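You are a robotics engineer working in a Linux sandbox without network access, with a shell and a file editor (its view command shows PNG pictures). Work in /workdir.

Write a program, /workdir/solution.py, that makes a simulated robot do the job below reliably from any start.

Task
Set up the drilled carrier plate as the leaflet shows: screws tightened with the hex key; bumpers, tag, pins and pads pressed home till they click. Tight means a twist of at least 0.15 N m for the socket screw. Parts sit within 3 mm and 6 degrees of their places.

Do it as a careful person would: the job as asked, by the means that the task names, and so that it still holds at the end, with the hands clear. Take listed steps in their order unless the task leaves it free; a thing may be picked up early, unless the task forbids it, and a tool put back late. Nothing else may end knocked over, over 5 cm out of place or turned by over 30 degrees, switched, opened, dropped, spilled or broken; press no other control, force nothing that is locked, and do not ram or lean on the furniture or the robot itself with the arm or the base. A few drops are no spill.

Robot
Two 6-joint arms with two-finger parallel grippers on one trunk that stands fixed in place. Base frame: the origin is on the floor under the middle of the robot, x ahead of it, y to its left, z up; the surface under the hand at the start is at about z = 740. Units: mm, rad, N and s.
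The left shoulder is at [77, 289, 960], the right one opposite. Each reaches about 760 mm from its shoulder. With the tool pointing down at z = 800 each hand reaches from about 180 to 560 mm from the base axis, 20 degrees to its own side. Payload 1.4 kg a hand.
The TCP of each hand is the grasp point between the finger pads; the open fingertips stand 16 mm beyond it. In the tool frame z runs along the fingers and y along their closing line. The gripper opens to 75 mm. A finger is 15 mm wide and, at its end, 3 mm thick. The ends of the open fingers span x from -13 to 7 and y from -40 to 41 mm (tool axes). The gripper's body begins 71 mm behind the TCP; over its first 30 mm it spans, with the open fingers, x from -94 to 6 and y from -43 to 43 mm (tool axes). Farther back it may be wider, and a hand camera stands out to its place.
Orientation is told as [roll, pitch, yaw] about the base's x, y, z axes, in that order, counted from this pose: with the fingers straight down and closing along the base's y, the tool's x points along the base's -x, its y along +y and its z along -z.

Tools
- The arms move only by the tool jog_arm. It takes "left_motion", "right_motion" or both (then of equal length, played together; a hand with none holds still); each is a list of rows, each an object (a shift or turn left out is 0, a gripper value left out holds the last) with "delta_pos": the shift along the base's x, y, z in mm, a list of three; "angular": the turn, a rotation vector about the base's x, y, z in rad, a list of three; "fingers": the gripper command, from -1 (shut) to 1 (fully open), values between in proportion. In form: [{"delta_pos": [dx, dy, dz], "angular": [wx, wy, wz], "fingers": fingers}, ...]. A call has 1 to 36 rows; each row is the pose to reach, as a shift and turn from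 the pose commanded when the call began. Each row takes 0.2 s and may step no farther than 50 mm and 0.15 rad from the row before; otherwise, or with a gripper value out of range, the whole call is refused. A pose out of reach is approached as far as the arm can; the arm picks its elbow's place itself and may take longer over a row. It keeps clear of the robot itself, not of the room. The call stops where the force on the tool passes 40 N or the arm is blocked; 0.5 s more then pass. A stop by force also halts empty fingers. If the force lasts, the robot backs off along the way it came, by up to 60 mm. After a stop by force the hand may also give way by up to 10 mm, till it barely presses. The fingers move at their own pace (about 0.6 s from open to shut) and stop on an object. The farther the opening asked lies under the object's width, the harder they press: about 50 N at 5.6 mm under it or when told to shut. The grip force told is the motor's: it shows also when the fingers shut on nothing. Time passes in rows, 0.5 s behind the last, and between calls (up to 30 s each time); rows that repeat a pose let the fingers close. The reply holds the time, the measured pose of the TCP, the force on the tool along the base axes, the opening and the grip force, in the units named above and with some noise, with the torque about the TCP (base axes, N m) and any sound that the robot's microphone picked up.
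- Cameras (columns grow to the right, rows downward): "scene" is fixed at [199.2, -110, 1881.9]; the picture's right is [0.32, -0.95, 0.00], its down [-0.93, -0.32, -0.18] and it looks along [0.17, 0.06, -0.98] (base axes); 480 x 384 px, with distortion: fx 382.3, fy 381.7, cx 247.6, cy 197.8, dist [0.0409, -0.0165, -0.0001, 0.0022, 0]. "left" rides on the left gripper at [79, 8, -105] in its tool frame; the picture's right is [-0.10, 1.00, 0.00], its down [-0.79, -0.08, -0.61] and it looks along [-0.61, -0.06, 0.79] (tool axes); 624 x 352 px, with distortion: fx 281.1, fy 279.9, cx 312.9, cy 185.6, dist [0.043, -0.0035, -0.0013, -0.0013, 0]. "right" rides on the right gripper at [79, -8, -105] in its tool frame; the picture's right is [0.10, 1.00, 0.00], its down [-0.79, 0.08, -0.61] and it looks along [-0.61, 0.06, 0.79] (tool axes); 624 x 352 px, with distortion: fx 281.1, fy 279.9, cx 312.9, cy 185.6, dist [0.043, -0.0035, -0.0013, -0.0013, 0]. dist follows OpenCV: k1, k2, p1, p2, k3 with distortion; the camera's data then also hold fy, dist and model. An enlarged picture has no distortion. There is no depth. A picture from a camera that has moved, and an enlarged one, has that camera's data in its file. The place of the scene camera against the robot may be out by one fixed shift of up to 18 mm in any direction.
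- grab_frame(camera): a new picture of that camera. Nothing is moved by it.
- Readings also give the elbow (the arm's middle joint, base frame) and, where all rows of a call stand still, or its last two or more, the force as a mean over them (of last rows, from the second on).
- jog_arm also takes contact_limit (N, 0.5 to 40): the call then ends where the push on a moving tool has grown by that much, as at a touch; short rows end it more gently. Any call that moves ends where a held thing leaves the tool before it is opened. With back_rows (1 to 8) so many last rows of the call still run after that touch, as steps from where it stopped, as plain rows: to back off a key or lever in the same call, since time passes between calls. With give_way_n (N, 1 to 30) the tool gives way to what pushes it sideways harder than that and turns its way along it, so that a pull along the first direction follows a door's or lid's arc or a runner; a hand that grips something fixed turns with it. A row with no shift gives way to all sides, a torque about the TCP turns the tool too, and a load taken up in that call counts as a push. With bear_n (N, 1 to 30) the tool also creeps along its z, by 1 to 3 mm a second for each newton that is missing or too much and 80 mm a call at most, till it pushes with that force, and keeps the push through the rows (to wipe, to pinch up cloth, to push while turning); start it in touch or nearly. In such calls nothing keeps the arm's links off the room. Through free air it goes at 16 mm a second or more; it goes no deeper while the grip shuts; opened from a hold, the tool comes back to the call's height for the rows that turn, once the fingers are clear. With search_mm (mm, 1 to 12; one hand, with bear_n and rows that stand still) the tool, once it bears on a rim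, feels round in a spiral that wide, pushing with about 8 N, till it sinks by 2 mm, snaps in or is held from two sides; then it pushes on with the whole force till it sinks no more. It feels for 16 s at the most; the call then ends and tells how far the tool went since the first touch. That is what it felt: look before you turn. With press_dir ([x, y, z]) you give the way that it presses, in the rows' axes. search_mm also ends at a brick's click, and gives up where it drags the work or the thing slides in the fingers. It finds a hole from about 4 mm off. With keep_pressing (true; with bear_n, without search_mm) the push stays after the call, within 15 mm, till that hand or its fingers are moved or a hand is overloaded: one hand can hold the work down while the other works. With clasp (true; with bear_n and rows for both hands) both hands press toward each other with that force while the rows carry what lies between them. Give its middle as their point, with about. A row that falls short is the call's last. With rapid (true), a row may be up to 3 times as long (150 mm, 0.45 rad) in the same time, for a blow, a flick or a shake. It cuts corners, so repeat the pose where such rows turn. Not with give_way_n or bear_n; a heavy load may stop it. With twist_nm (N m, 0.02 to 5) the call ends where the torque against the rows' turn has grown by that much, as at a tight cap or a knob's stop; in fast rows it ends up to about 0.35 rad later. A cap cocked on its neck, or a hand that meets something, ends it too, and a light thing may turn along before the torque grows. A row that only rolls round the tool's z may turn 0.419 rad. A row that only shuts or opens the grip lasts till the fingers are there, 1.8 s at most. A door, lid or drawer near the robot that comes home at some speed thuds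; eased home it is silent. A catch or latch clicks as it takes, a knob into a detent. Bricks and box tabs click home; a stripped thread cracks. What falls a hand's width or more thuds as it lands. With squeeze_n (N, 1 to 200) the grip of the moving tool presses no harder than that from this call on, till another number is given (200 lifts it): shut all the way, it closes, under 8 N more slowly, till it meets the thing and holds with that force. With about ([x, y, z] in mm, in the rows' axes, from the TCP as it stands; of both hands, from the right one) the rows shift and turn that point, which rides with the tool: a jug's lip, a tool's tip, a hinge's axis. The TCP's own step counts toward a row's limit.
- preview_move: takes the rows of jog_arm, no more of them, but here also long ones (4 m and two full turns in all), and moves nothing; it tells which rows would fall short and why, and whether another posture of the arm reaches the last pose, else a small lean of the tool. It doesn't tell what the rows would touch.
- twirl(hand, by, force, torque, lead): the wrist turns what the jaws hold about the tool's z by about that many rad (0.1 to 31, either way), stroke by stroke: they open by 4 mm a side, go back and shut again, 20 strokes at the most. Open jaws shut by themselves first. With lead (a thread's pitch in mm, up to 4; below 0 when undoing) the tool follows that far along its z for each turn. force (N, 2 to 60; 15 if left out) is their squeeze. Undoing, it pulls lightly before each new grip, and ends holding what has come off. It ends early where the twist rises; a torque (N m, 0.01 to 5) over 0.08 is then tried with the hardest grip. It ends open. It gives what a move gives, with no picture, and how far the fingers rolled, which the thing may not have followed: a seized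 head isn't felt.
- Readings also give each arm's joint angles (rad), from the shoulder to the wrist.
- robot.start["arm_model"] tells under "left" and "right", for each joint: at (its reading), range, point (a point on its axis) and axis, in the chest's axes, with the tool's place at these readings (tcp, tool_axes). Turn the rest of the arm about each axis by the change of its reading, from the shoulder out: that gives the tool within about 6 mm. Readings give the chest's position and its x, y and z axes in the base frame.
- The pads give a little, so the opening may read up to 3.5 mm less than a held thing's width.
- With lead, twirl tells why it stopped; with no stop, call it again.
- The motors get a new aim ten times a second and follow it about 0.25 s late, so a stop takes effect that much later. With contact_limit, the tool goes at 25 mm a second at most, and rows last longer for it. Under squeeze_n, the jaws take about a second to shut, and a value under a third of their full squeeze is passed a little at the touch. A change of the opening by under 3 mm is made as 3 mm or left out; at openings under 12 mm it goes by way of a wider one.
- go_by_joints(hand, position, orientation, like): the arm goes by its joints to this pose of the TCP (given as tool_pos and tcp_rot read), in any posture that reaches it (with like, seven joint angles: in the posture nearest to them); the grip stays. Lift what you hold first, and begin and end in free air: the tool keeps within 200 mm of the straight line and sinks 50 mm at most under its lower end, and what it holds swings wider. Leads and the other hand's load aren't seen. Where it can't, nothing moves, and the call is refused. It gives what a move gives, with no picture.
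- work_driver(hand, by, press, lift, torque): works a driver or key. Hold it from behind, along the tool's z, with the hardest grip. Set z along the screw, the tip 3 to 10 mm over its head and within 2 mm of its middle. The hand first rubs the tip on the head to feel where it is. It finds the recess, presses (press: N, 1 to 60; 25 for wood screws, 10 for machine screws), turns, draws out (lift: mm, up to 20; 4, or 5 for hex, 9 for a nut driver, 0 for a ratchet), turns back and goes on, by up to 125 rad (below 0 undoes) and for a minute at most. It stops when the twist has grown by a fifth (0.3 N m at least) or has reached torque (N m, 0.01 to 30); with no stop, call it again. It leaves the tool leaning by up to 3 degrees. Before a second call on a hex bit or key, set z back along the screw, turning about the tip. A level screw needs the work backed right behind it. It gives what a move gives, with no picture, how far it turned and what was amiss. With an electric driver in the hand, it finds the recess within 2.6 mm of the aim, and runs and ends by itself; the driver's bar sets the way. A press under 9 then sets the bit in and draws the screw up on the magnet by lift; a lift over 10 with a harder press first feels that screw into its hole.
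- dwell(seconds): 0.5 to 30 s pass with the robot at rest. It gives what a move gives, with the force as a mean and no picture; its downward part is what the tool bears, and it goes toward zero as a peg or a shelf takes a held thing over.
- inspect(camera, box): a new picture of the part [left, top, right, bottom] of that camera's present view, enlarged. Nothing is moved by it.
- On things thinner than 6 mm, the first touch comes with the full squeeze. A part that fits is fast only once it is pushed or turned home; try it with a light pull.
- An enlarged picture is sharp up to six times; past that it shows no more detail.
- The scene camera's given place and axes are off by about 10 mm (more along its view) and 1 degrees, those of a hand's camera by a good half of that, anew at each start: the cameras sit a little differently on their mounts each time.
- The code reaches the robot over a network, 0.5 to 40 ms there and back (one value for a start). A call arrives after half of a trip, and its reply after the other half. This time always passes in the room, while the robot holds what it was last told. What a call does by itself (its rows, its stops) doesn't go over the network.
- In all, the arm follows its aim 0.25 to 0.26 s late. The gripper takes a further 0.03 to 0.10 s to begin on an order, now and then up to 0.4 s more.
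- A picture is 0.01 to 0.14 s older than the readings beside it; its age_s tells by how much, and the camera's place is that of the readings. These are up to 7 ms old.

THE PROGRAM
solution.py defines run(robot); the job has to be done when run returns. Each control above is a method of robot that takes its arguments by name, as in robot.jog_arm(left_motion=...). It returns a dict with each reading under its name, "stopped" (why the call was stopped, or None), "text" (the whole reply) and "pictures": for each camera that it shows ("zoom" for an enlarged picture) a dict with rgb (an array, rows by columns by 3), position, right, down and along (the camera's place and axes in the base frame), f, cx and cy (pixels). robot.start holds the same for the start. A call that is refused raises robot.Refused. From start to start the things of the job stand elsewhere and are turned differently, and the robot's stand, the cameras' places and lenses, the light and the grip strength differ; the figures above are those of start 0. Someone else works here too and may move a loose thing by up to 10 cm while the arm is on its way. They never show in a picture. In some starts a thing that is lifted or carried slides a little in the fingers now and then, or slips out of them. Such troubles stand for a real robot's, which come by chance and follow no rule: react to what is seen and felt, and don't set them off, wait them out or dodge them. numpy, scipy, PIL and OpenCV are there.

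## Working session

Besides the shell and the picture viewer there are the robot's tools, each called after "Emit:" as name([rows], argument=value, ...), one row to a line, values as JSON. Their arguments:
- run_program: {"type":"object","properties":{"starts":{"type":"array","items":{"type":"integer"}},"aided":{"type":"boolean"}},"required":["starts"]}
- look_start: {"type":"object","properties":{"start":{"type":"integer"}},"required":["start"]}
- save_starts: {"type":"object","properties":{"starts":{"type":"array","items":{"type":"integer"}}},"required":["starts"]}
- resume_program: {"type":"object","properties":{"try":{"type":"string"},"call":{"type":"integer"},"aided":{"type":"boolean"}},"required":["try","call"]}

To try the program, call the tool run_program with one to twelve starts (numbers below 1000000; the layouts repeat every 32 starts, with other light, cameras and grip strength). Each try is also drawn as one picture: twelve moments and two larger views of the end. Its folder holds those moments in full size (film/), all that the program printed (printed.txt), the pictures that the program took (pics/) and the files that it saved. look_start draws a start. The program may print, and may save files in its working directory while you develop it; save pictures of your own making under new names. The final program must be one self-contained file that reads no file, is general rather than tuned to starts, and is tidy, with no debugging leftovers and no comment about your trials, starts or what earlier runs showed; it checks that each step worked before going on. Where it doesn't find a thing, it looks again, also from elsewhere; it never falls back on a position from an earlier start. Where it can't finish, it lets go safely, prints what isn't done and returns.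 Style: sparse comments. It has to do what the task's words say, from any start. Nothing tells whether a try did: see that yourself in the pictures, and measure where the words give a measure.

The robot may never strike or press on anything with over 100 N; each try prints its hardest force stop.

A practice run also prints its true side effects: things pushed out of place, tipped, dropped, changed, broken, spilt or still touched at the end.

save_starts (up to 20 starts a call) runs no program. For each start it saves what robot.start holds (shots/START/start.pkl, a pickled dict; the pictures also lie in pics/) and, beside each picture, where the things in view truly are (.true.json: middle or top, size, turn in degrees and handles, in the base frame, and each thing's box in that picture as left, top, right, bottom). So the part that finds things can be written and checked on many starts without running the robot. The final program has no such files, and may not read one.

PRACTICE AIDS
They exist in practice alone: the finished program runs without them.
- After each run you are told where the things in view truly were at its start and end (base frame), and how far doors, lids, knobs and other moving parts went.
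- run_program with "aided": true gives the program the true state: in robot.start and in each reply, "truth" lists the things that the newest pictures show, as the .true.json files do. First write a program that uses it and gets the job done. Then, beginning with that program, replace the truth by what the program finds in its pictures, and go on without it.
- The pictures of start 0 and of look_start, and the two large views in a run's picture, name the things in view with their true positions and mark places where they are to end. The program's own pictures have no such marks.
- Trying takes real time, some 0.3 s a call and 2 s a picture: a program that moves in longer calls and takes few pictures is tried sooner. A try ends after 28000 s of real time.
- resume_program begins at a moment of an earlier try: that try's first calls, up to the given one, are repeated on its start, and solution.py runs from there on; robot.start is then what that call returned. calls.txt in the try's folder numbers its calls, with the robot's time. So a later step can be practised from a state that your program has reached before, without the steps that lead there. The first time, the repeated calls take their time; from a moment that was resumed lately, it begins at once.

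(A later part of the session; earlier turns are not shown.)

```bash
cd /workdir; cat src/g_plan.py
```

```text
# ---------------------------------------------------------------- room for the hands

class Room:
    """Height maps of all that stands about, widened by growing margins."""
    CELL, CORNER, SIZE = 2.0, np.array([-100.0, -900]), (620, 900)
    WIDENING = (1, 2, 3, 5, 7, 10, 14)

    def __init__(self, world, *without):
        top = np.full(self.SIZE, 1000, np.float32)
        low, high = world.bench.kind.corners.min(0), world.bench.kind.corners.max(0)
        self.fill(top, box(low[0] - 400, high[0], low[1] - 300, high[1] + 55, 0, 150), world.bench.pose, 600)
        self.fill(top, box(low[0] - 400, high[0], low[1] - 45, high[1] + 55, -1, 0), world.bench.pose, 600)
        self.fill(top, box(-100, 170, -450, 450, 0, 870), np.eye(4))
        for base in BASES.values():
            self.fill(top, prism(circle(*base[:2], 70, 8), 0, 1050), np.eye(4))
        for shape, pose in [(PLATE, world.plate)] + [(thing.shape, thing.pose) for thing in world.things if thing not in without]:
            for hull in shape.hulls:
                self.fill(top, hull, pose)
        maps = []
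        for step in range(1, self.WIDENING[-1] + 1):
            top = cv2.dilate(top, cv2.getStructuringElement(cv2.MORPH_CROSS if step % 2 == 0 else cv2.MORPH_RECT, (3, 3)))
            maps += [top] * (step in self.WIDENING)
        self.maps = np.array(maps).ravel()

    def fill(self, top, hull, pose, carve=0):
        P = apply(pose, hull)
        first, last = (np.clip(np.int32((corner[:2] - self.CORNER) // self.CELL + extra), 0, self.SIZE)
                       for corner, extra in ((P.min(0), 0), (P.max(0), 1)))
        x, y = (self.CORNER[i] + self.CELL * (np.arange(first[i], last[i], dtype=np.float32) + 0.5) for i in (0, 1))
        above, below = np.float32(P[:, 2].max()), np.float32(0)
        for a, b, c, d in np.float32(planes(P)):
            z = -d - a * x[:, None] - b * y
            z = z / c if abs(c) > 0.02 else 1e4 * (z - c * np.float32(P[:, 2].mean()) + 0.3)
            above, below = (np.minimum(above, z), below) if c >= -0.02 else (above, np.maximum(below, z))
        patch = top[first[0]:last[0], first[1]:last[1]]
        patch[...] = np.where(above > np.maximum(below, P[:, 2].min()), above if carve else np.maximum(above, patch), patch)

    def lack(self, tools, cloud, ease=0):
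        """How far each tool pose would have to rise for the cloud to be clear; ease asks for more room."""
        points, grade = cloud
        level = np.minimum(np.array([0, 1, 3])[grade] + (0, 1, 2, 4)[ease], len(self.WIDENING) - 1)
        air = np.array([(1.2, 2.5, 6), (1.2, 3.5, 10), (1.2, 5, 15), (18, 20, 24)], np.float32)[ease, grade]
        P = np.float32(tools[:, :3, :3]) @ points.T + np.float32(tools[:, :3, 3:])
        i, j = (np.int32((P[:, k] - self.CORNER[k]) / self.CELL).clip(0, self.SIZE[k] - 1) for k in (0, 1))
        return (self.maps.take((level * self.SIZE[0] + i) * self.SIZE[1] + j) + air - P[:, 2]).max(1, initial=-99)


def make_hand_points():
    hand = make_hand(0)
    fine, coarse = hand.surface(7), hand.surface(20)
    backs = np.linspace([(6, 3, 16), (0, 3, 16), (-6.5, 3, 16)], [(7, 8, -14), (-12, 8, -14), (-32, 8, -14)], 7).reshape(-1, 3)
    return np.float32(np.vstack([fine[(fine[:, 2] > -25) | (fine[:, 0] > 20)], coarse[(coarse[:, 2] <= -25) & (coarse[:, 0] <= 20)],
                                 backs, backs * (1, -1, 1)]))


HAND_POINTS = make_hand_points()


def hand_cloud(arm, width, loaded=False, stroke=0):
    """Points on the hand and on what it holds, each with a grade of how much room it needs."""
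    points = HAND_POINTS[(HAND_POINTS[:, 1] != 0) | (HAND_POINTS[:, 2] < -72)]
    inner = HAND_POINTS[(HAND_POINTS[:, 1] == 0) & (HAND_POINTS[:, 2] >= -72)]
    moving = np.sign(points[:, 1]) * ((points[:, 2] > -61) | (abs(points[:, 1]) == 31))
    points = np.vstack([points + np.outer(moving, EY) * width / 2,
                        *(inner + side * EY * w / 2 for side in (1, -1) for w in {width, width - stroke})])
    grade = np.int32(points[:, 2] < -5) + ((points[:, 2] < -45) & (points[:, 0] < 60))
    points = points * arm.mirror
    if loaded and arm.held:
        points = np.vstack([points, apply(arm.grip, arm.held.kind.cloud)])
    return np.float32(points), np.r_[grade, np.zeros(len(points) - len(grade), int)]


def reach_cost(arm, tools):
    """Infinite where a pose, or the way up from it, is out of reach; else the more, the nearer the joints' limits."""
    slack = arm.slack(tools)
    return np.where((slack > 0.13) & (arm.slack(shift(0, 0, 30) @ tools) > 0.05), 4 * np.maximum(0.42 - slack, 0), np.inf)


def pose_costs(arm, room, tools, widths, spare):
    """The cost of each tool pose (grasp by turn) with the fingers open by so much more than the grasp's width."""
    costs = reach_cost(arm, tools)
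    for width in np.unique(widths):
        cloud = hand_cloud(arm, min(width + spare, 75), stroke=spare)
        left = np.isfinite(costs) & (widths == width)[:, None]
        for ease, penalty in enumerate((np.inf, 1.2, 0.4)):
            tight = room.lack(tools[left], cloud, ease) > 0
            costs[left] += np.where(tight, penalty, 0)
            left[left] = ~tight
    return costs


# ---------------------------------------------------------------- grasps and routes

FINGER_FACE = planes(np.array([(6, 16), (-6.5, 16), (7, -71), (-92, -71), (-88, -48), (-32, -14)]))
# For each kind, where it can be held: the width there, the zone along its axis, and heights within the zone.
ZONES = {SCREW: ((13, 25, 33, (28.5, 30.5, 33)), (7.8, 0, 25, (4, 9, 15))),
         TAG: ((28, 10, 22, (13, 16, 20.5, 22.8)), (8, 0, 10, (0, 2))),
         BUMPER: ((28, 0, 18, (5, 7.5, 10, 13, 15.5)),),
         PAD: ((24, 0, 14, (4, 7.3, 9, 10.6, 12.5)),),
         THIN_PIN: ((20, 14.5, 54, (22, 34, 46)), (12, 55, 80, (66,))),
         THICK_PIN: ((24, 14.5, 54, (22, 34, 46)), (16, 55, 80, (66,))),
         SHORT_POST: ((20, 14.5, 44, (20, 29, 39)), (11.8, 1, 14.5, (5,))),
         TALL_POST: ((20, 14.5, 64, (23, 40, 56)),),
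         GUIDE: ((50, 0, 18, (5, 7.5, 10, 12.5, 15)), (42, 0, 18, (7.3, 8.8, 10.2))),
         KEY: ((72, KEY_LENGTH - 22, KEY_LENGTH, (KEY_LENGTH - 11,)), (16, KEY_LENGTH - 22, KEY_LENGTH, (KEY_LENGTH - 11,)))}


def off_finger(P):
    return (P[:, ::2] @ FINGER_FACE[:, :2].T + FINGER_FACE[:, 2]).max(1)


class Leg:
    """A stretch of a thing's route, in one hand. The grasp is the tool's pose in the thing's frame."""

    def __init__(self, arm, grasp, width, cost, take=None, before=None, leave=None, aloft=False):
        self.arm, self.grasp, self.width, self.cost = arm, grasp, width, cost
        self.take, self.before, self.leave, self.aloft, self.rough = take, before, leave, aloft, False

    def chain(self):
        return (self.before.chain() if self.before else []) + [self]


@functools.lru_cache
def grasps(kind):
    found, points = [], kind.shape.surface(2.5)
    for zone, (width, z0, z1, heights) in enumerate(ZONES[kind]):
        across = zone and not kind.round
        ahead = 8 * EX * (kind is GUIDE and not across)
        axis = np.outer(np.arange(z0 + 0.25, z1, 0.5), EZ) + ahead
        for height, lean, depth in itertools.product(heights, np.radians([*range(-180, 180, 15), 38, 50, 55]), (10, 13, 15.5) if kind is SCREW else (10,)):
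            R = rz(across * np.pi / 2) @ ry(-lean) @ DOWN
            grasp = frame(R, height * EZ + ahead - depth * R[:, 2])
            touch = 0.5 * np.sum(off_finger(apply(inv(grasp), axis)) < -0.3)
            body = apply(inv(grasp), points)
            if touch < 5 or body[:, 2].min() < -55 or (off_finger(body[abs(body[:, 1]) > width / 2 + 0.3]) < 1.8).any():
                continue
            if kind is GUIDE and across and height - 6 * np.cos(lean) - 6 * abs(np.sin(lean)) > 2.4:
                continue
            end_on = kind.round and kind.height > 50 and abs(unit(apply(grasp, (79, 0, -105)))[2]) > 0.975
            found.append(Leg(None, grasp, width, 3 * end_on + 0.12 * max(0, 14 - touch) * kind.round + 0.015 * abs(height - kind.shape.middle[2]) +
                             0.1 * (depth - 10) + (1.5 if across and kind is GUIDE else 0.3 * zone)))
    return found


def spins(count):
    return np.array([frame(rz(a)) for a in np.arange(count) * 2 * np.pi / count])


def stack(legs):
    return np.array([leg.grasp for leg in legs]), np.array([leg.width for leg in legs]), np.array([leg.cost for leg in legs])


def stances(arm, room, kind, pose, legs, spare, exact=False):
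    """For each leg, the cheapest tool pose at a thing in this pose, and its cost; exact keeps the grasp unturned."""
    grasp, widths, _ = stack(legs)
    if kind.round and abs(pose[2, 2]) < 0.97:
        grasp = np.array([frame(rz(heading(pose[2]) + np.pi / 2 - heading(M[:3, 1]))) @ M for M in grasp])
    tools = pose @ spins(24) @ grasp[:, None] if kind.round else pose @ grasp[:, None]
    if not kind.round and not exact:
        turned = np.diag([-1, -1, 1, 1]) @ grasp
        turned[:, 0, 3] += 16 * (kind is GUIDE) * (widths == 50)
        tools = np.concatenate([tools, pose @ turned[:, None]], 1)
    costs = pose_costs(arm, room, tools, widths, spare)
    costs += 1.6 * (1 + tools[..., 2, 2]) + 4 * np.maximum(-tools[..., 2, 0] - 0.55, 0) + 0.25 * (1 + tools[..., 0, 0])
    if abs(pose[2, 2]) < 0.9:
        costs += 6 * abs(tools[..., 2, 1])
    best = costs.argmin(1)
    return tools[np.arange(len(legs)), best], costs.min(1)


def pickups(arms, room, kind, pose, before=None, leave=None, cost=0):
    found = []
    for arm in arms:
        for option, tool, extra in zip(grasps(kind), *stances(arm, room, kind, pose, grasps(kind), 9)):
            if np.isfinite(extra):
                grasp = option.grasp if kind.round else inv(pose) @ tool
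                found.append(Leg(arm, grasp, option.width, cost + option.cost + extra, tool, before, leave))
    return found


def rough_pickup(world, arms, thing):
    """The best of many askew grasps, good enough to carry the thing to a handier spot."""
    kind, rng, count, options = thing.kind, np.random.default_rng(0), 30000, []
    bare, room, skin = Room(world, thing), Room(world), apply(thing.pose, kind.shape.surface(3))
    lying = kind.round and abs(thing.pose[2, 2]) < 0.97
    yaw, side, lean, depth, along = rng.uniform((-np.pi, -0.3, -0.8, 7, -1), (np.pi, 0.3, 1.05, 13.5, 1), (count, 5)).T
    along = along * {THIN_PIN: 10, THICK_PIN: 10, TAG: 4}.get(kind, 0.4 * kind.height) + {SCREW: 21, TAG: 16.5, THIN_PIN: 38, THICK_PIN: 38}.get(kind, kind.height / 2)
    tools, spots = np.tile(np.eye(4), (count, 1, 1)), apply(thing.pose, np.outer(along, EZ))
    tools[:, :3, :3] = Rotation.from_euler('ZXY', np.c_[yaw, side, -lean]).as_matrix() @ DOWN
    tools[:, :3, 3] = spots - depth[:, None] * tools[:, :3, 2]
    closing = tools[:, :3, 1] @ thing.pose[:3, :3]
    faces = np.stack([closing * (1, 1, 0), closing * (0, 0, kind.height < 60)] if kind.round else [closing * e for e in np.eye(3)], 1)
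    faces = faces[np.arange(count), norm(faces, axis=2).argmax(1)]
    skews = np.arccos(np.minimum(norm(faces, axis=1), 1))
    for arm in arms:
        costs = reach_cost(arm, tools) + 3 * skews + 3 * abs(side) + abs(lean) + 0.15 * depth
        chosen = np.flatnonzero(np.isfinite(costs) & (skews < (0.8 if lying or not kind.round else 0.2)) & (tools[:, 2, 3] > TABLE))
        chosen = chosen[bare.lack(tools[chosen], (sparse_cloud(arm, 20), np.zeros(len(sparse_cloud(arm, 20)), int))) <= 0]
        for i in chosen[np.argsort(costs[chosen])][:400]:
            P = apply(inv(tools[i]), skin)
            across = np.r_[P[off_finger(P) < 0, 1], 0]
            width, tools[i] = np.ptp(across), tools[i] @ shift(0, (across.max() + across.min()) / 2, 0)
            if 6 < width < 66 and P[:, 2].min() > -55 and max(room.lack(tools[i:i + 1], hand_cloud(arm, min(width + 12, 75)))[0],
                                                              bare.lack(tools[i:i + 1], hand_cloud(arm, width + 9, stroke=12))[0]) <= 0:
                squared = shift(spots[i]) @ frame(swing(thing.pose[:3, :3] @ faces[i], tools[i, :3, 1])) @ shift(-spots[i]) @ thing.pose
                options.append(Leg(arm, inv(squared) @ tools[i], width, costs[i], tools[i]))
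                options[-1].rough = True
                break
    return min(options, key=lambda leg: leg.cost, default=None)


def plan_drag(world, arms, thing):
    """How the shut fingertips, behind a flat thing or on it, can slide it to where it can be gripped: the arm, its pose, and the shift."""
    kind, room, rng, count, options = thing.kind, Room(world, thing), np.random.default_rng(0), 5000, []
    corners = apply(thing.pose, kind.corners)
    outline = np.float32(np.c_[corners[:, :2], np.full(len(corners), corners[:, 2].min() + 4)])
    top, floor = np.r_[thing.middle()[:2], corners[:, 2].max()], world.floor(thing.middle()[None])
    for bearing in np.arange(16) * np.pi / 8:
        for length in (40, 65, 95, 130, 170):
            move = rz(bearing) @ EX * length
            way = np.array([shift(s * move) for s in np.linspace(0.15, 1.1, 12)])
            if (room.lack(way, (outline, np.zeros(len(outline), int))).max() > 0 or world.floor(top + move[None]) != floor
                    or world.inside(top + move) < 40):
                break
            if min(norm((top + move - arm.base)[:2]) for arm in arms) < 665:
                costs = [min([np.inf] + [leg.cost for leg in pickups(arms, room, kind, shift(s * move) @ thing.pose)]) for s in (0.75, 1)]
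                options += [(max(costs) + length / 40, move)] * bool(np.isfinite(max(costs)))
    full, found = Room(world), []
    for (cost, move), arm in itertools.product(sorted(options, key=lambda option: option[0])[:8], arms):
        rear = ((top - corners) @ unit(move)).max()
        turn, lean, roll, beyond = rng.uniform((-0.5, 0.2, -2, -8), (0.5, 1.05, 2, 28), (count, 4)).T
        R = Rotation.from_euler('ZYZ', np.c_[heading(top - arm.base) + turn, -lean, roll]).as_matrix() @ DOWN
        tips, hook = box(-6.5, 6, -3, 3, 16, 16) @ R.transpose(0, 2, 1), beyond > 0
        spots = top - np.outer(np.where(hook, rear + beyond, 0.5 * rear), unit(move)) - np.outer(hook, 8 * EZ)
        tools = np.tile(np.eye(4), (count, 1, 1))
        tools[:, :3, :3], tools[:, :3, 3] = R, spots - np.c_[tips.mean(1)[:, :2], tips[..., 2].min(1)]
        costs = cost + 2 * lean + np.where(hook, 0.05 * beyond, 5) + np.maximum(reach_cost(arm, tools), reach_cost(arm, shift(move) @ tools))
        for place, s in [(full, 0)] + [(room, s) for s in np.linspace(0, 1.15, 8)]:
            good = np.isfinite(costs) & (hook | (place is room))
            costs[good] += np.where(place.lack(shift(s * move - 3 * EZ * (place is room)) @ tools[good], hand_cloud(arm, 0)) > 0, np.inf, 0)
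        best = costs.argmin()
        found += [(costs[best], arm, tools[best], move + 7 * hook[best] * unit(move))] * bool(np.isfinite(costs[best]))
    return min(found, key=lambda option: option[0])[1:] if found else None


def setdowns(room, kind, pose, legs, overshoot=0):
    """The legs that can put the thing in this pose, each as (cost, leg, tool pose)."""
    found = []
    for arm in dict.fromkeys(leg.arm for leg in legs):
        own = [leg for leg in legs if leg.arm is arm]
        tools, costs = stances(arm, room, kind, shift(0, 0, -overshoot) @ pose, own, 7, True)
        found += [(leg.cost + extra, leg, tool) for leg, tool, extra in zip(own, shift(0, 0, overshoot) @ tools, costs)]
    return sorted((option for option in found if np.isfinite(option[0])), key=lambda option: option[0])


def resting_poses(world, room, kind, tilts):
    """Poses in which the thing can rest, at these tilts, on free spots between the arms."""
    spots, radius = np.mgrid[240:560:10, -260:261:10, 0:1].reshape(3, -1).T * 1.0, kind.shape.radius
    floors = world.floor(spots[:, None] + np.c_[circle(0, 0, radius + 6, 8), np.zeros(8)])
    spots[:, 2] = floors[:, 0]
    rings = np.vstack([prism(circle(0, 0, r, 12), 2, 2)[::2] for r in (0.4 * radius, radius)])
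    free = room.lack(np.array([shift(spot) for spot in spots]), (np.float32(rings), np.full(24, 2)), 1) < 10
    spots, poses = spots[free & (np.ptp(floors, axis=1) == 0) & (world.inside(spots) > radius + 15)], []
    for _ in range(5):
        if len(spots):
            spot = spots[np.argmin(norm(spots[:, :2] - (370, 0), axis=1) + 4 * spots[:, 2] * (kind.stub > 0))]
            spots = spots[norm(spots - spot, axis=1) > 60]
            for tilt in tilts:
                lift = -((kind.corners - kind.shape.middle) @ ry(tilt)[2]).min()
                poses += [shift(spot + lift * EZ) @ spin @ frame(ry(tilt)) @ shift(-kind.shape.middle)
                          for spin in spins(1 if kind.round and np.sin(tilt) < 0.01 else 8)]
    return poses


def relays(world, arms, room, kind, legs):
    """The legs that follow from setting the thing down on a free spot."""
    return [further for pose in resting_poses(world, room, kind, [0]) for cost, leg, tool in setdowns(room, kind, pose, legs)[:1]
            for further in pickups(arms, room, kind, pose, leg, tool, cost + 2)]


def meetings(kind):
    """Poses between the arms in which a thing can change hands, by direction of its axis and turn about it."""
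    k = np.arange(40) + 0.5
    axes = [frame(rz(2.4 * i) @ ry(np.arccos(1 - i / 20))) for i in k]
    return np.array([shift(x, 0, z) @ R @ spins(8) @ shift(-kind.shape.middle * EZ) for x, z in ((340, 1000), (430, 960)) for R in axes])


def meeting_costs(arm, room, poses, legs):
    tools = poses @ stack(legs)[0][:, None, None]
    slack = np.minimum(arm.slack(tools), arm.slack(tools @ shift(0, 0, -45)) + 0.1)
    wrist = (tools @ (-44, 0, -166, 1))[..., :3]
    good = (slack > 0.25) & (wrist[..., 1] * np.sign(arm.base[1]) > 45) & (wrist[..., 2] > 930) & (wrist[..., 0] > 200)
    good &= (tools @ (90, 0, -120, 1))[..., 2] > 890
    looks_up = 0.79 * tools[..., 2, 2] - 0.61 * tools[..., 2, 0]
    return np.float32(np.where(good, 2 * np.maximum(0.6 - slack, 0) + 0.8 * (1 + looks_up), np.inf))


def handovers(arms, room, kind, legs, options):
    """The legs that follow from passing the thing to the other hand, which takes it by one of the options."""
    poses, found = meetings(kind), []
    for giver, taker in (arms, arms[::-1]):
        given = sorted((leg for leg in legs if leg.arm is giver), key=lambda leg: leg.cost)[:40]
        if not given or not options[taker]:
            continue
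        give, take = meeting_costs(giver, room, poses, given), meeting_costs(taker, room, poses, options[taker])
        turns = np.arange(0, 8, 1 if kind.round else 4)
        for option, costs in zip(options[taker], take):
            total = give[:, None] + np.stack([np.roll(costs, -turn, 1) for turn in turns])
            cheapest = total.min((2, 3)) + stack(given)[2][:, None]
            best = None
            for g, t in zip(*np.unravel_index(np.argsort(cheapest, axis=None), cheapest.shape)):
                if cheapest[g, t] >= (best[0] if best else np.inf):
                    break
                apart = hands_apart(given[g], taker, option, turns[t])
                cost = cheapest[g, t] + 0.3 * max(0, 9 - apart)
                if apart > 3 and (not best or cost < best[0]):
                    best = cost, g, t
            if best:
                cost, g, t = best
                pose = poses[np.unravel_index(total[g, t].argmin(), costs.shape)]
                grasp = spins(8)[turns[t]] @ option.grasp
                found.append(Leg(taker, grasp, option.width, cost + option.cost + 3, pose @ grasp, given[g], pose @ given[g].grasp, True))
    return found


def hands_apart(first, taker, second, turn):
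    """The clearance between two hands on one thing, each part way open."""
    relative = inv(first.grasp) @ frame(rz(turn * np.pi / 4)) @ second.grasp
    if norm(relative[:3, 3]) < 9:
        return 0
    least = np.inf
    for a, b, M, arm in ((first, second, relative, taker), (second, first, inv(relative), first.arm)):
        for spare in (0, 9):
            least = min(least, make_hand(a.width + 9 - spare).distance(apply(M, sparse_cloud(arm, b.width + spare)) * arm.mirror * (1, -1, 1)).min())
            if least < 3:
                return least
    return least


@functools.lru_cache(50)
def sparse_cloud(arm, width):
    points = hand_cloud(arm, width)[0]
    return points[np.unique(points // np.where(points[:, 2:] > -5, 1, np.where(points[:, 2:] > -45, 9, 30)), axis=0, return_index=True)[1]]


def plan_route(world, arms, thing, seats):
    """The cheapest way to bring the thing into one of the seats: its legs, the seat, and the last tool pose."""
    kind, room = thing.kind, Room(world, thing)
    held = [Leg(arm, inv(arm.grip), arm.span, 0) for arm in arms if arm.held is thing]
    legs, ends = held or pickups(arms, room, kind, thing.pose), []
    for depth in range(3):
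        for seat in seats:
            ends += [(cost + 3.5 * angle(tool[:3, 2], -EZ) ** 3, leg.chain(), seat, tool)
                     for cost, leg, tool in setdowns(room, kind, seat.pose, legs, -1.5 if legs is held else 2.5)]
        best = min(ends, key=lambda end: end[0], default=None)
        if depth == 2 or best and (depth or best[0] < 3.8):
            return best
        further = relays(world, arms, room, kind, legs) if legs and kind in (GUIDE, BUMPER, PAD) and depth < 2 else []
        if not further and depth < 2:
            options = {}
            for arm in arms:
                own = [Leg(arm, option.grasp, option.width, option.cost) for option in grasps(kind)]
                options[arm] = [leg for seat in seats for _, leg, _ in setdowns(room, kind, seat.pose, own, 2.5)[:14]]
                options[arm] += [leg for leg in own if depth == 0 and round(12 * angle(leg.grasp[:3, 2], EZ) / np.pi) % 3 == 0]
            further = handovers(arms, room, kind, legs, options)
        legs = further


class Seat:
    """Where a part belongs: its pose there, how far above that it first meets its counterpart, and the seat it rests on."""

    def __init__(self, world, name, kind, x, y, z, entry, yaw=0.0, under=None):
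        self.world, self.name, self.kind, self.entry, self.under = world, name, kind, entry, under
        self.local, self.thing = frame(rz(yaw), (x, y, z)), None
        self.clicked = self.done = self.tight = False
        self.started = max(entry - 8, 0.5 * entry + 0.5)
        self.landmarks = Shape().add_shape(under.landmarks, np.eye(4)).add_shape(under.kind.shape, under.local) if under else PLATE

    def below(self):
        return [self.under.thing, *self.under.below()] if self.under else []

    @property
    def root(self):
        return self.world.plate

    @property
    def pose(self):
        return self.root @ self.local


class KeyStand(Seat):
    """The key's place in its block."""

    def __init__(self, world, key):
        local = inv(world.all(BLOCK)[0].pose) @ key.pose
        super().__init__(world, 'the key block', KEY, 0, 0, BLOCK.height - KEY.stub, KEY.stub, heading(local[:3, 0]))
        self.landmarks = BLOCK.shape

    @property
    def root(self):
        return self.world.all(BLOCK)[0].pose


def make_steps(world):
    """The leaflet's steps, each a list of seats."""
    def hole(name, kind, depth):
        return Seat(world, name, kind, *HOLES[name][:2], -depth, depth)

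    guides = [Seat(world, name, GUIDE, 0, side * 124, 0, 11, side * np.pi / 2) for name, side in (('left', 1), ('right', -1))]
    posts = [hole(name, kind, 14.5) for name, kind in (('D', SHORT_POST), ('E', SHORT_POST), ('A', TALL_POST), ('C', TALL_POST))]
    return [guides,
            [Seat(world, guide.name, SCREW, *HOLES[guide.name][:2], -0.5, 17.5, under=guide) for guide in guides],
            [hole('tag', TAG, 10)] + [Seat(world, f'corner {i + 1}', BUMPER, x, y, 0, 13) for i, (x, y) in enumerate(STUDS)],
            [hole('thin', THIN_PIN, 14.5), hole('thick', THICK_PIN, 14.5)],
            posts,
            [Seat(world, post.name, PAD, *post.local[:2, 3], post.kind.height - 22.5, 8, under=post) for post in posts]]
```

```bash
cd /workdir; cat src/k_screws.py; cat dev/mock.py
```

```text
# ---------------------------------------------------------------- the screws

PITCH, SCREW_TRAVEL, SOCKET_DEPTH, TIGHT = 1.25, 6.5, 4.0, 0.3


def widest_turn(arm, room, pivot, grasp, cloud):
    """The first and last angle of the longest clockwise turn about the pivot's z that the arm can make with this grasp."""
    tools = pivot @ spins(72) @ grasp
    good = (arm.slack(tools) > 0.12) & (arm.slack(shift(0, 0, 20) @ tools) > 0.04)
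    good[good] = room.lack(tools[good], cloud) <= 0
    runs = [np.argmin(np.r_[np.roll(good[::-1], i + 1), False]) for i in range(72)]
    first = int(np.argmax(runs))
    return first * np.pi / 36, (first - runs[first] + 1) * np.pi / 36


def head_grasp(lean):
    """A grasp of a screw's head that keeps the fingers above its underside."""
    R = ry(-lean) @ DOWN
    return frame(R, (-6.25 * max(0, 1 - lean / 0.7), 0, 27.3) - R @ (6, 0, 16))


def turning(arm, pivot, grasp, first, last, sink=0.0):
    """Joint angles that turn the hand about the pivot's z, sinking by so much."""
    return [arm.solve(pivot @ frame(rz(first + s * (last - first)), (0, 0, -s * sink)) @ grasp)
            for s in np.linspace(0, 1, int(abs(last - first) / 0.1) + 2)[1:]]


def key_grasp(lean):
    """A grasp of the key's handle by its ends; a leaning hand holds it deeper, which keeps the tip in view."""
    R = ry(-lean) @ DOWN
    return frame(R, (KEY_LENGTH - 11 - 21 * lean ** 2) * EZ - R @ (-1.5, 0, 7.5))


def key_tool(arm, seat, turn, place):
    return seat.pose @ frame(rz(turn), place) @ inv(arm.grip)


def corner_angle(view, top):
    """The angle, about the middle of this head's top, of a corner of its socket: the dark reaches farthest out there."""
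    ring = np.c_[np.cos(np.arange(120) * np.pi / 60), np.sin(np.arange(120) * np.pi / 60), np.zeros(120)]
    points = np.linspace(2.95, 3.45, 6)[:, None, None] * ring - 0.3 * EZ
    light = np.log(view.sample(view.project(apply(inv(view.pose) @ top, points))).mean((0, 2)) + 8)
    return -np.angle(-np.fft.rfft(light)[6]) / 6


def socket(screw_seat):
    x, y, z = screw_seat.local[:3, 3]
    return Seat(screw_seat.world, f'the {screw_seat.name} screw', KEY, x, y, z + SCREW.height - SOCKET_DEPTH, SOCKET_DEPTH, under=screw_seat)


class Screwer(Fitter):
    def screw_height(self, arm, seat, doubt):
        """Look how high the screw stands over the place where its thread takes."""
        screw = seat.thing
        views = [arm.look() for _ in range(int(doubt > 1))] + [arm.look(around(seat.under.thing, seat.under.pose, 3 + doubt))]
        self.align(arm, seat, views, doubt)
        found = fit(screw.shape, screw.pose, [(views[-1], views[-1].pose)], [0.2, 0.2, doubt, 0.004, 0.004, 1e-3], screw.pose @ shift(0, 0, 29),
                    self.world.blockers(screw), colour='black')
        note('view', views[-1], 'screw', 'screw', found.pose)
        note('screw', found.score, found.count, apply(inv(seat.pose) @ found.pose, (0, 0, 29)) - (0, 0, 29))
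        if found.score < 0.3:
            raise Trouble(f'the {seat.name} screw is not seen in its hole')
        return apply(inv(seat.pose), found.pose[:3, 3])[2]

    def stroke(self, arm, screw, grasp, first, span):
        """Pinch the head lightly, turn it, let go and turn back."""
        pivot, sink = screw.pose, span * PITCH / (2 * np.pi)
        arm.line(pivot @ frame(rz(first)) @ grasp, step=8)
        arm.settle(pivot @ frame(rz(first)) @ grasp, 1.4, (0, 0, 14), 2)
        note('at head', apply(inv(pivot) @ arm.pose() @ inv(grasp), (0, 0, 30)) - (0, 0, 30))
        arm.fingers(0, 6)
        note('pinched', arm.width(), self.link.reply[arm.name + '_finger_force'])
        with contextlib.suppress(Stopped):
            arm.follow(turning(arm, pivot, grasp, first, first - span, sink), learn=0, press=1.0, turn=0.14)
        note('turned', apply(inv(pivot) @ arm.pose() @ inv(grasp), (0, 0, 30)) - (0, 0, 30), arm.width())
        arm.follow([arm.goal], learn=0, width=27)
        reached = first - span + wrap(heading((inv(pivot) @ arm.pose() @ inv(grasp))[:3, 0]) - first + span)
        arm.follow(turning(arm, shift(0, 0, 1.5) @ pivot, grasp, reached, first), turn=0.14)

    def run_down(self, seat):
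        """Spin the screw in by hand until a last quarter turn is left for the key."""
        screw, room, options = seat.thing, Room(self.world, seat.thing), []
        for arm, lean in itertools.product(self.arms, np.radians([5, 15, 25, 35, 45])):
            first, last = widest_turn(arm, room, seat.pose @ shift(0, 0, -SCREW_TRAVEL), head_grasp(lean), hand_cloud(arm, 27, stroke=14))
            options.append((min(first - last, 3.4) - 0.5 * lean, arm, head_grasp(lean), first, last))
        _, arm, grasp, first, last = max(options, key=lambda option: option[0])
        span = min(first - last, 3.4)
        first = (first + last + span) / 2
        note('run down', arm.name, np.degrees([angle(grasp[:3, 2], -EZ), first, span]))
        if span < 0.5:
            raise Trouble(f'there is no room to turn the {seat.name} screw')
        self.travel(arm, shift(0, 0, 14) @ screw.pose @ frame(rz(first)) @ grasp, 27)
        self.screw_height(arm, seat, 2.5)
        arm.line(shift(0, 0, 3) @ screw.pose @ frame(rz(first)) @ grasp, step=8)
        start = self.screw_height(arm, seat, 1.0)
        bias = start if abs(start) < 0.9 else 0
        gaps, patience = [SCREW_TRAVEL + start - bias], int(9 / span) + 2
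        while gaps[-1] > 0.35 and (len(gaps) < patience or gaps[-patience] - gaps[-1] > 0.3):
            self.stroke(arm, screw, grasp, first, min(span, 2 * np.pi * (gaps[-1] - 0.2) / PITCH))
            gaps.append(SCREW_TRAVEL + self.screw_height(arm, seat, 1.0) - bias)
            screw.pose = seat.pose @ shift(0, 0, gaps[-1] - SCREW_TRAVEL)
        self.rise(arm)
        note('gaps', np.array(gaps))
        if gaps[-1] > 1.3:
            raise Trouble(f'the {seat.name} screw does not run in')
        seat.local = inv(seat.root) @ screw.pose

    def take_key(self, key, seats):
        """Draw the key from its block, in the grasp that leaves most room to turn it on the screws."""
        room, options = Room(self.world, key), []
        for arm, lean, flip in itertools.product(self.arms, np.radians([10, 18, 26, 33, 39, 45]), spins(2)):
            grasp = key_grasp(lean)
            take = key.pose @ flip @ grasp
            cost = pose_costs(arm, room, take[None, None], np.array([72]), 3)[0, 0] + reach_cost(arm, shift(0, 0, 12) @ take)
            if np.isfinite(cost):
                spans = [np.subtract(*widest_turn(arm, room, socket(seat).pose, grasp, hand_cloud(arm, 72))) for seat in seats]
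                options.append((min(*spans, 1.8) + 3 * min(*spans, 1.3) - 0.2 * cost - lean - 0.4 * (lean > 0.7), Leg(arm, grasp, 72, cost, take)))
        if not options:
            raise Trouble('the hex key is out of reach')
        leg = max(options, key=lambda option: option[0])[1]
        note('key', leg.arm.name, np.degrees(angle(leg.take[:3, 2], -EZ)))
        self.pick(key, leg)
        key.home = False
        self.rise(leg.arm)
        return leg.arm

    def socket_angle(self, arm, seat):
        screw = seat.under
        view = arm.look(apply(screw.pose, box(-9, 9, -9, 9, 25, 33)))
        found = fit(SCREW.shape, screw.pose, [(view, view.pose)], [0.4, 0.4, 0.4, 1e-3, 1e-3, 1e-3], screw.pose @ shift(0, 0, 29),
                    self.world.blockers(screw.thing, arm.held), colour='black')
        note('view', view, 'socket', 'screw', found.pose)
        note('socket', found.score, np.degrees(corner_angle(view, found.pose @ shift(0, 0, SCREW.height))) % 60)
        return corner_angle(view, found.pose @ shift(0, 0, SCREW.height))

    def land_key(self, arm, seat, turn, aim, wiggle):
        """Set the tip down, always coming from the same side so that the joints' play tells alike, and wiggle it under a light push."""
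        up, down = aim + (seat.entry + 4.5) * EZ, aim + (seat.entry - 1.5) * EZ
        aside = 4 * np.cross(EZ, unit(apply(inv(seat.pose), arm.base)))
        lifted = self.offset(arm, seat) * (1, 1, 0) + up * EZ
        arm.follow([arm.solve(key_tool(arm, seat, turn, place)) for place in (lifted, up + aside, up)], learn=0, step=5, rest=2)
        note('hover', self.offset(arm, seat), aim)
        arm.line(key_tool(arm, seat, turn, down), learn=0, step=3)
        note('touch', self.offset(arm, seat))
        arm.follow([arm.solve(key_tool(arm, seat, turn + step, down)) for step in (0, wiggle, -wiggle, 0)], learn=0, press=3, turn=0.08, step=6, rest=2)
        note('wiggled', self.offset(arm, seat))

    def peck(self, arm, seat, turn, rim, spread, wiggle):
        """Get the key's tip into its hole. It first lands on the rim: where it rests on top, a picture tells exactly where it is."""
        def sight_line():
            return unit(self.offset(arm, seat) - (inv(seat.pose) @ arm.pose() @ arm.eye)[:3, 3])

        goals = [rim * EY, 0 * EY, 0 * EY] + [spread * (1 + 0.6 * (i // 6)) * rz(2.1 * i + i // 3) @ EX for i in range(12)]
        goals, lead = [rz(heading(sight_line())) @ goal for goal in goals], np.zeros(3)
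        for attempt in range(12):
            self.land_key(arm, seat, turn, goals[0] + lead, wiggle)
            place = self.offset(arm, seat)
            if place[2] < seat.entry - (2.2 if attempt else 3.5) and norm(place[:2]) < 4:
                return True
            lead = lead - 0.8 * np.clip(place - goals[0], -3, 3) * (1, 1, 0)
            self.sight(arm, seat, 1.0)
            slide = sight_line() * np.clip(seat.entry - self.offset(arm, seat)[2], -4, 4) / sight_line()[2]
            arm.grip = shift((inv(arm.pose()) @ seat.pose)[:3, :3] @ slide) @ arm.grip
            note('peck', attempt, goals[0], self.offset(arm, seat), 'slide', slide)
            if not attempt or norm((self.offset(arm, seat) - goals[0])[:2]) < 0.6 * spread:
                goals = goals[1:]
        return False

    def twist_on(self, arm):
        return self.link.reply[arm.name + '_torque'][2]

    def move_key(self, arm, seat, turn, place, press):
        """Turn the key about its shaft to this angle, with its tip going to this place."""
        start = inv(seat.pose) @ arm.pose(arm.goal) @ arm.grip
        start[:3, 3] = self.offset(arm, seat)
        path = [arm.solve(seat.pose @ between(start, frame(rz(turn), place), s) @ inv(arm.grip)) for s in (1 / 3, 2 / 3, 1)]
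        arm.follow(path, learn=0, press=press, turn=0.1, rest=2)
        note('turn', np.degrees(turn), self.offset(arm, seat), np.array(place), np.array(self.link.reply[arm.name + '_torque']), np.array(self.link.reply[arm.name + '_wrist_force']), self.link.heard)

    def turn_key(self, arm, seat, turn, last):
        """Turn the key till the screw is tight or the arm can go no farther; returns the angle reached, and whether it is tight."""
        firm = 0
        for _ in range(40):
            place, torque = self.offset(arm, seat), self.twist_on(arm)
            firm = (firm + 1) * (torque > TIGHT - 0.03 * (firm > 0))
            if firm > 1 or turn <= last - 0.04 * (torque > 0.18) or place[2] > seat.entry - 1.2:
                break
            turn -= np.clip((TIGHT + 0.08 - torque) / 1.3, 0.02, min(0.26, max(turn - last, 0.05)))
            self.move_key(arm, seat, turn, place * (0.8, 0.8, 1), 4)
        return turn, firm > 1

    def draw_key(self, arm, seat, turn):
        """Ease the key back till it is slack in the socket, and lift it out; returns the angle it is left at."""
        for count, pull in enumerate((0, 1, 2, 2, 3, 3, 4, 4, 5, 6, 7, 8, 10, 12)):
            place = self.offset(arm, seat)
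            if place[2] > seat.entry + 1.5:
                break
            turn += np.clip(self.twist_on(arm) / 4, -0.03, 0.06) + 0.02 * (-1) ** count * (count > 2)
            self.move_key(arm, seat, turn, place * (0.8, 0.8, 1) + 2.5 * EZ, -pull)
        arm.line(key_tool(arm, seat, turn, (seat.entry + 14) * EZ), step=6, learn=0)
        note('out', self.offset(arm, seat))
        return turn

    def tighten(self, arm, screw_seat):
        """Set the key in the screw and turn it, setting it again as often as needed, till the twist is high enough."""
        seat, misses = socket(screw_seat), 0
        first, last = widest_turn(arm, Room(self.world, arm.held), seat.pose, inv(arm.grip), hand_cloud(arm, 72))
        first = min(first, (first + last) / 2 + 1.3) + 0.04
        note('tighten', np.degrees([first, last]))
        above = shift(0, 0, seat.entry + 14) @ seat.pose
        self.travel(arm, above @ frame(rz(first)) @ inv(arm.grip))
        for _ in range(10):
            self.get_bearings(arm, seat)
            turn = first - (first - self.socket_angle(arm, seat)) % (np.pi / 3)
            arm.follow(turning(arm, above, inv(arm.grip), first, turn))
            if self.peck(arm, seat, turn, 3.5, 0.9 + 0.3 * misses, 0.1 + 0.1 * misses):
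                turn, screw_seat.tight = self.turn_key(arm, seat, turn, last)
            else:
                misses += 1
            turn = self.draw_key(arm, seat, turn)
            if screw_seat.tight:
                self.sight(arm, seat, 2.0)
                return
            if misses > 2:
                break
            arm.follow(turning(arm, above, inv(arm.grip), turn, first))
        raise Trouble(f'the key does not get {seat.name} tight')

    def stand_key(self, arm, stand):
        """Lower the key into its block and let it go."""
        self.travel(arm, key_tool(arm, stand, 0, (stand.entry + 14) * EZ))
        self.get_bearings(arm, stand)
        if not self.peck(arm, stand, 0, 8, 1.6, 0.05):
            arm.line(key_tool(arm, stand, 0, (stand.entry + 14) * EZ), step=6, learn=0)
            raise Astray('the hex key does not find the hole in its block')
        place = self.offset(arm, stand) * (1, 1, 0)
        for press in (0, 1, 2):
            arm.line(key_tool(arm, stand, 0.05 * (-1) ** press * press, place), step=6, learn=0, press=press)
            note('lowered', self.offset(arm, stand))
            if self.offset(arm, stand)[2] < 5:
                break
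        if self.offset(arm, stand)[2] > 15:
            raise Trouble('the hex key does not go down into its block')
        key = arm.held
        key.pose, key.home = shift(0, 0, -self.offset(arm, stand)[2]) @ arm.pose() @ arm.grip, True
        self.let_go(arm)
        self.rise(arm, 30)
        self.examine(arm, key, 4.0)
"""python mock.py [-c] [-f RATE] [-v] LAYOUT... : kinematic dry run of Job.work over the true layouts"""
import lib,traceback,copy
from lib import *
from t30 import true_world
G=lib.__dict__
args=sys.argv[1:];COLL='-c' in args;VERB='-v' in args;RATE=0.
if '-f' in args: i=args.index('-f');RATE=float(args[i+1]);del args[i:i+2]
args=[a for a in args if a[0]!='-']
NOTEFILE[0]=sys.stdout if VERB else open('/dev/null','w')
class S: pass
def where(): return '<'.join(f.name for f in traceback.extract_stack()[::-1] if '/src/' in f.filename and f.name not in('follow','line','glide','persist','work','<genexpr>'))[:70]
def chance(k=1): return S.rng.random()<RATE*k
def call(self,name,**a): self.reply['t']+=a.get('seconds',0);return self.reply
Link.call=call
def setw(arm,w): arm.link.reply[arm.name+'_grip_width']=w
def play(self,joints,width=None,**o):
    self.link.reply['t']+=.2*len(joints)+.5;S.calls+=1
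    self.command=self.motors=self.links=joints[-1]
    if width is not None:
        setw(self,S.width if width==0 else width)
        self.link.reply[self.name+'_finger_force']=50*(width==0)
Arm.play=play
Arm.joints=lambda s:s.goal
Arm.load=lambda s,q,w:0*q
_follow=Arm.follow
def collide(arm,path,width):
    job=S.job;W=job.world;qs=[arm.goal]
    for q in path: qs+=list(np.linspace(qs[-1],q,int(abs(q-qs[-1]).max()/.04)+2)[1:])
    held=[a.held for a in job.arms];w=arm.width()
    for i,q in enumerate(qs[1:]):
        if i==3 and width: w=width
        M=arm.pose(q);P=apply(M,hand_cloud(arm,w,True)[0]);nh=len(hand_cloud(arm,w)[0])
        if P[:,2].min()>1010: continue
        for name,sh,T in [('plate',PLATE,W.plate),('bench',Shape().add_solid(box(-213,482,-615,606,-30,0)),W.bench.pose)]+[(t.kind.name,t.shape,t.pose) for t in W.things if t not in held]:
            Q=apply(inv(T),P);k=np.flatnonzero(norm(Q-sh.middle,axis=1)<sh.radius+1)
            if len(k):
                d=sh.distance(Q[k]);j=d.argmin()
                if d[j]<-.6 and (k[j]<nh or not any(s in where() for s in('enter','push','tighten','set_down','pick','return_key','rise<take_key'))):
                    key=(where(),name,'hand' if k[j]<nh else 'held');S.coll[key]=min(S.coll.get(key,0),round(d[j],1))
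        o=job.other(arm)
        if hand_distance([M],hand_cloud(arm,w),o)<0 and 'hand_over' not in where(): S.coll[(where(),'other hand','')]=-1
def follow(self,path,learn=.3,press=0.,**o):
    if min(joint_slack(q) for q in path)<0: S.coll[(where(),'limit','')]=-1
    if COLL: collide(self,path,o.get('width'))
    _follow(self,path,0,press,**o)
    if self.held and len(path)>2 and chance(.3):
        print('   *slip',self.held.kind.name,where());t=self.held;setw(self,0.)
        S.drop[t]=next(iter(resting_poses(S.job.world,Room(S.job.world,t),t.kind,t.kind.rests[-1:])[::-1]));raise Stopped('the held thing left the tool')
    if chance(.1): print('   *stop',where());raise Stopped('force')
Arm.follow=follow
def bear(self,M,force,point,torque=(0,0,0),step=15.):
    seat=S.seat
    if force[2]<0 and seat is not None and self.held:
        h=apply(inv(seat.pose)@M,self.grip[:3,3])[2];to=0 if seat.kind not in CLICKING or -force[2]>13 else min(h,3)
        if seat.kind is not KEY and chance(.5): to=h
        M=shift(0,0,to-h)@M
        if seat.kind in CLICKING and to==0: self.link.heard+='heard: a snap'
    if joint_slack(self.solve(M))<0: S.coll[(where(),'limit','')]=-1
    if COLL: collide(self,[self.solve(M)],None)
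    self.goal=self.solve(M);self.glide([self.goal],rest=2)
Arm.bear=bear
class V: pass
def look(self,points=None,least=104):
    v=V();v.joints,v.arm,v.hand=self.goal,self,self.hand();self.place(v);S.pics+=1;return v
Arm.look=look
def mfit(shape,M,shots,sigma,pivot=None,blockers=(),search=True,colour=None):
    if blockers: blockers(shots[0][0])
    if chance(.5): print('   *nofit',where());return Fit(M,np.eye(6),.1,100)
    return Fit(M,np.eye(6),.9,100)
G['fit']=mfit;G['colour_fill']=lambda *a:1.;G['find_plate']=lambda views:None
World.coverage=lambda s,v,P:1.*(norm(P-v.pose[:3,3],axis=1)<420)
World.find_fixture=lambda s,v,k:[]
def find_missing(self,views,kinds=None):
    for t in S.all:
        if t not in self.things and len(self.all(t.kind))<t.kind.count:
            u=Thing(t.kind,S.drop.pop(t,t.pose));S.all[S.all.index(t)]=u;self.things.append(u)
World.find_missing=find_missing
def wrap_method(cls,name,pre):
    f=getattr(cls,name)
    def g(self,*a,**k): pre(self,*a,**k);return f(self,*a,**k)
    setattr(cls,name,g)
wrap_method(Handler,'grip',lambda s,arm,thing,leg,tool,o:setattr(S,'width',leg.width-1.5 if not chance() else 0.))
wrap_method(Fitter,'push',lambda s,arm,seat,*a:setattr(S,'seat',seat))
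def pre_tighten(s,arm,seat): S.seat,S.left=socket(seat),1.5
wrap_method(Screwer,'tighten',pre_tighten)
_mk=Screwer.move_key
def move_key(s,arm,seat,turn,place,press):
    was=heading((inv(seat.pose)@arm.pose()@arm.grip)[:3,0]);place=np.array(place,float)
    if press>0: place[2]=0;S.left-=wrap(was-turn)
    _mk(s,arm,seat,turn,place,press)
    s.link.reply[arm.name+'_torque']=[0,0,.04+1.3*max(0,-S.left) if press>0 else 0.]
Screwer.move_key=move_key
def pre_stroke(s,arm,screw,grasp,first,span): S.width=12.;S.sunk[screw]=S.sunk.get(screw,0)+.8*span*PITCH/6.283
wrap_method(Screwer,'stroke',pre_stroke)
_sh=Screwer.screw_height
def screw_height(s,arm,seat,doubt):
    _sh(s,arm,seat,doubt);S.z0.setdefault(seat.thing,seat.pose[2,3]);return S.z0[seat.thing]-S.sunk.get(seat.thing,0)-seat.pose[2,3]
Screwer.screw_height=screw_height
if hasattr(Job,'drag'):
    wrap_method(Job,'drag',lambda s,*a:setattr(S,'width',0.))
_note=G['note']
def mnote(*a):
    if a[0]=='=====':
        legs=a[3]
        if len(legs)>2 or a[6]>8 or a[5]>44: S.routes.append(f"{a[2]}:"+''.join(('^' if l[1] else '_')+l[0][0]+str(l[3]) for l in legs)+f">{a[5]:.0f}={a[6]:.0f}")
    if a[0]=='drag': S.routes.append(f'DRAG {a[1]} {a[3].round()}')
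    if a[0] not in('land','view'): _note(*a)
G['note']=mnote
for n in [int(a) for a in args] or LAYOUTS:
    W,arms=true_world(n);t0=time.time();W.ghosts=[]
    for t in W.all(SCREW): t.pose=shift(0,0,max(0,TABLE-apply(t.pose,SCREW.corners)[:,2].min()))@t.pose
    for t in W.all(KEY): t.pose=t.pose@shift(0,0,TABLE+BLOCK.height-KEY.stub-t.pose[2,3])
    job=Job.__new__(Job);job.link,job.arms,job.world,job.rng=arms[0].link,arms,W,np.random.default_rng(0)
    S.job,S.rng,S.calls,S.pics,S.coll,S.routes,S.sunk,S.z0,S.all,S.drop,S.seat=job,np.random.default_rng(n),0,0,{},[],{},{},list(W.things),{},None
    job.link.reply=dict(job.link.reply,t=0.)
    for a in arms: job.link.reply[a.name+'_torque']=[0,0,0]
    for a in arms: a.goal=a.command=a.motors=a.links=parked(a)
    job.survey=lambda:None
    print(f'--- {n}',W.plate[:2,3].round(),flush=True)
    try: job.run()
    except Exception: traceback.print_exc(file=sys.stdout)
    print(f"    sim {job.link.reply['t']:.0f}s calls {S.calls} pics {S.pics} cpu {time.time()-t0:.0f}s",' '.join(S.routes))
    for k,v in S.coll.items(): print('    COLL',k,v)
```

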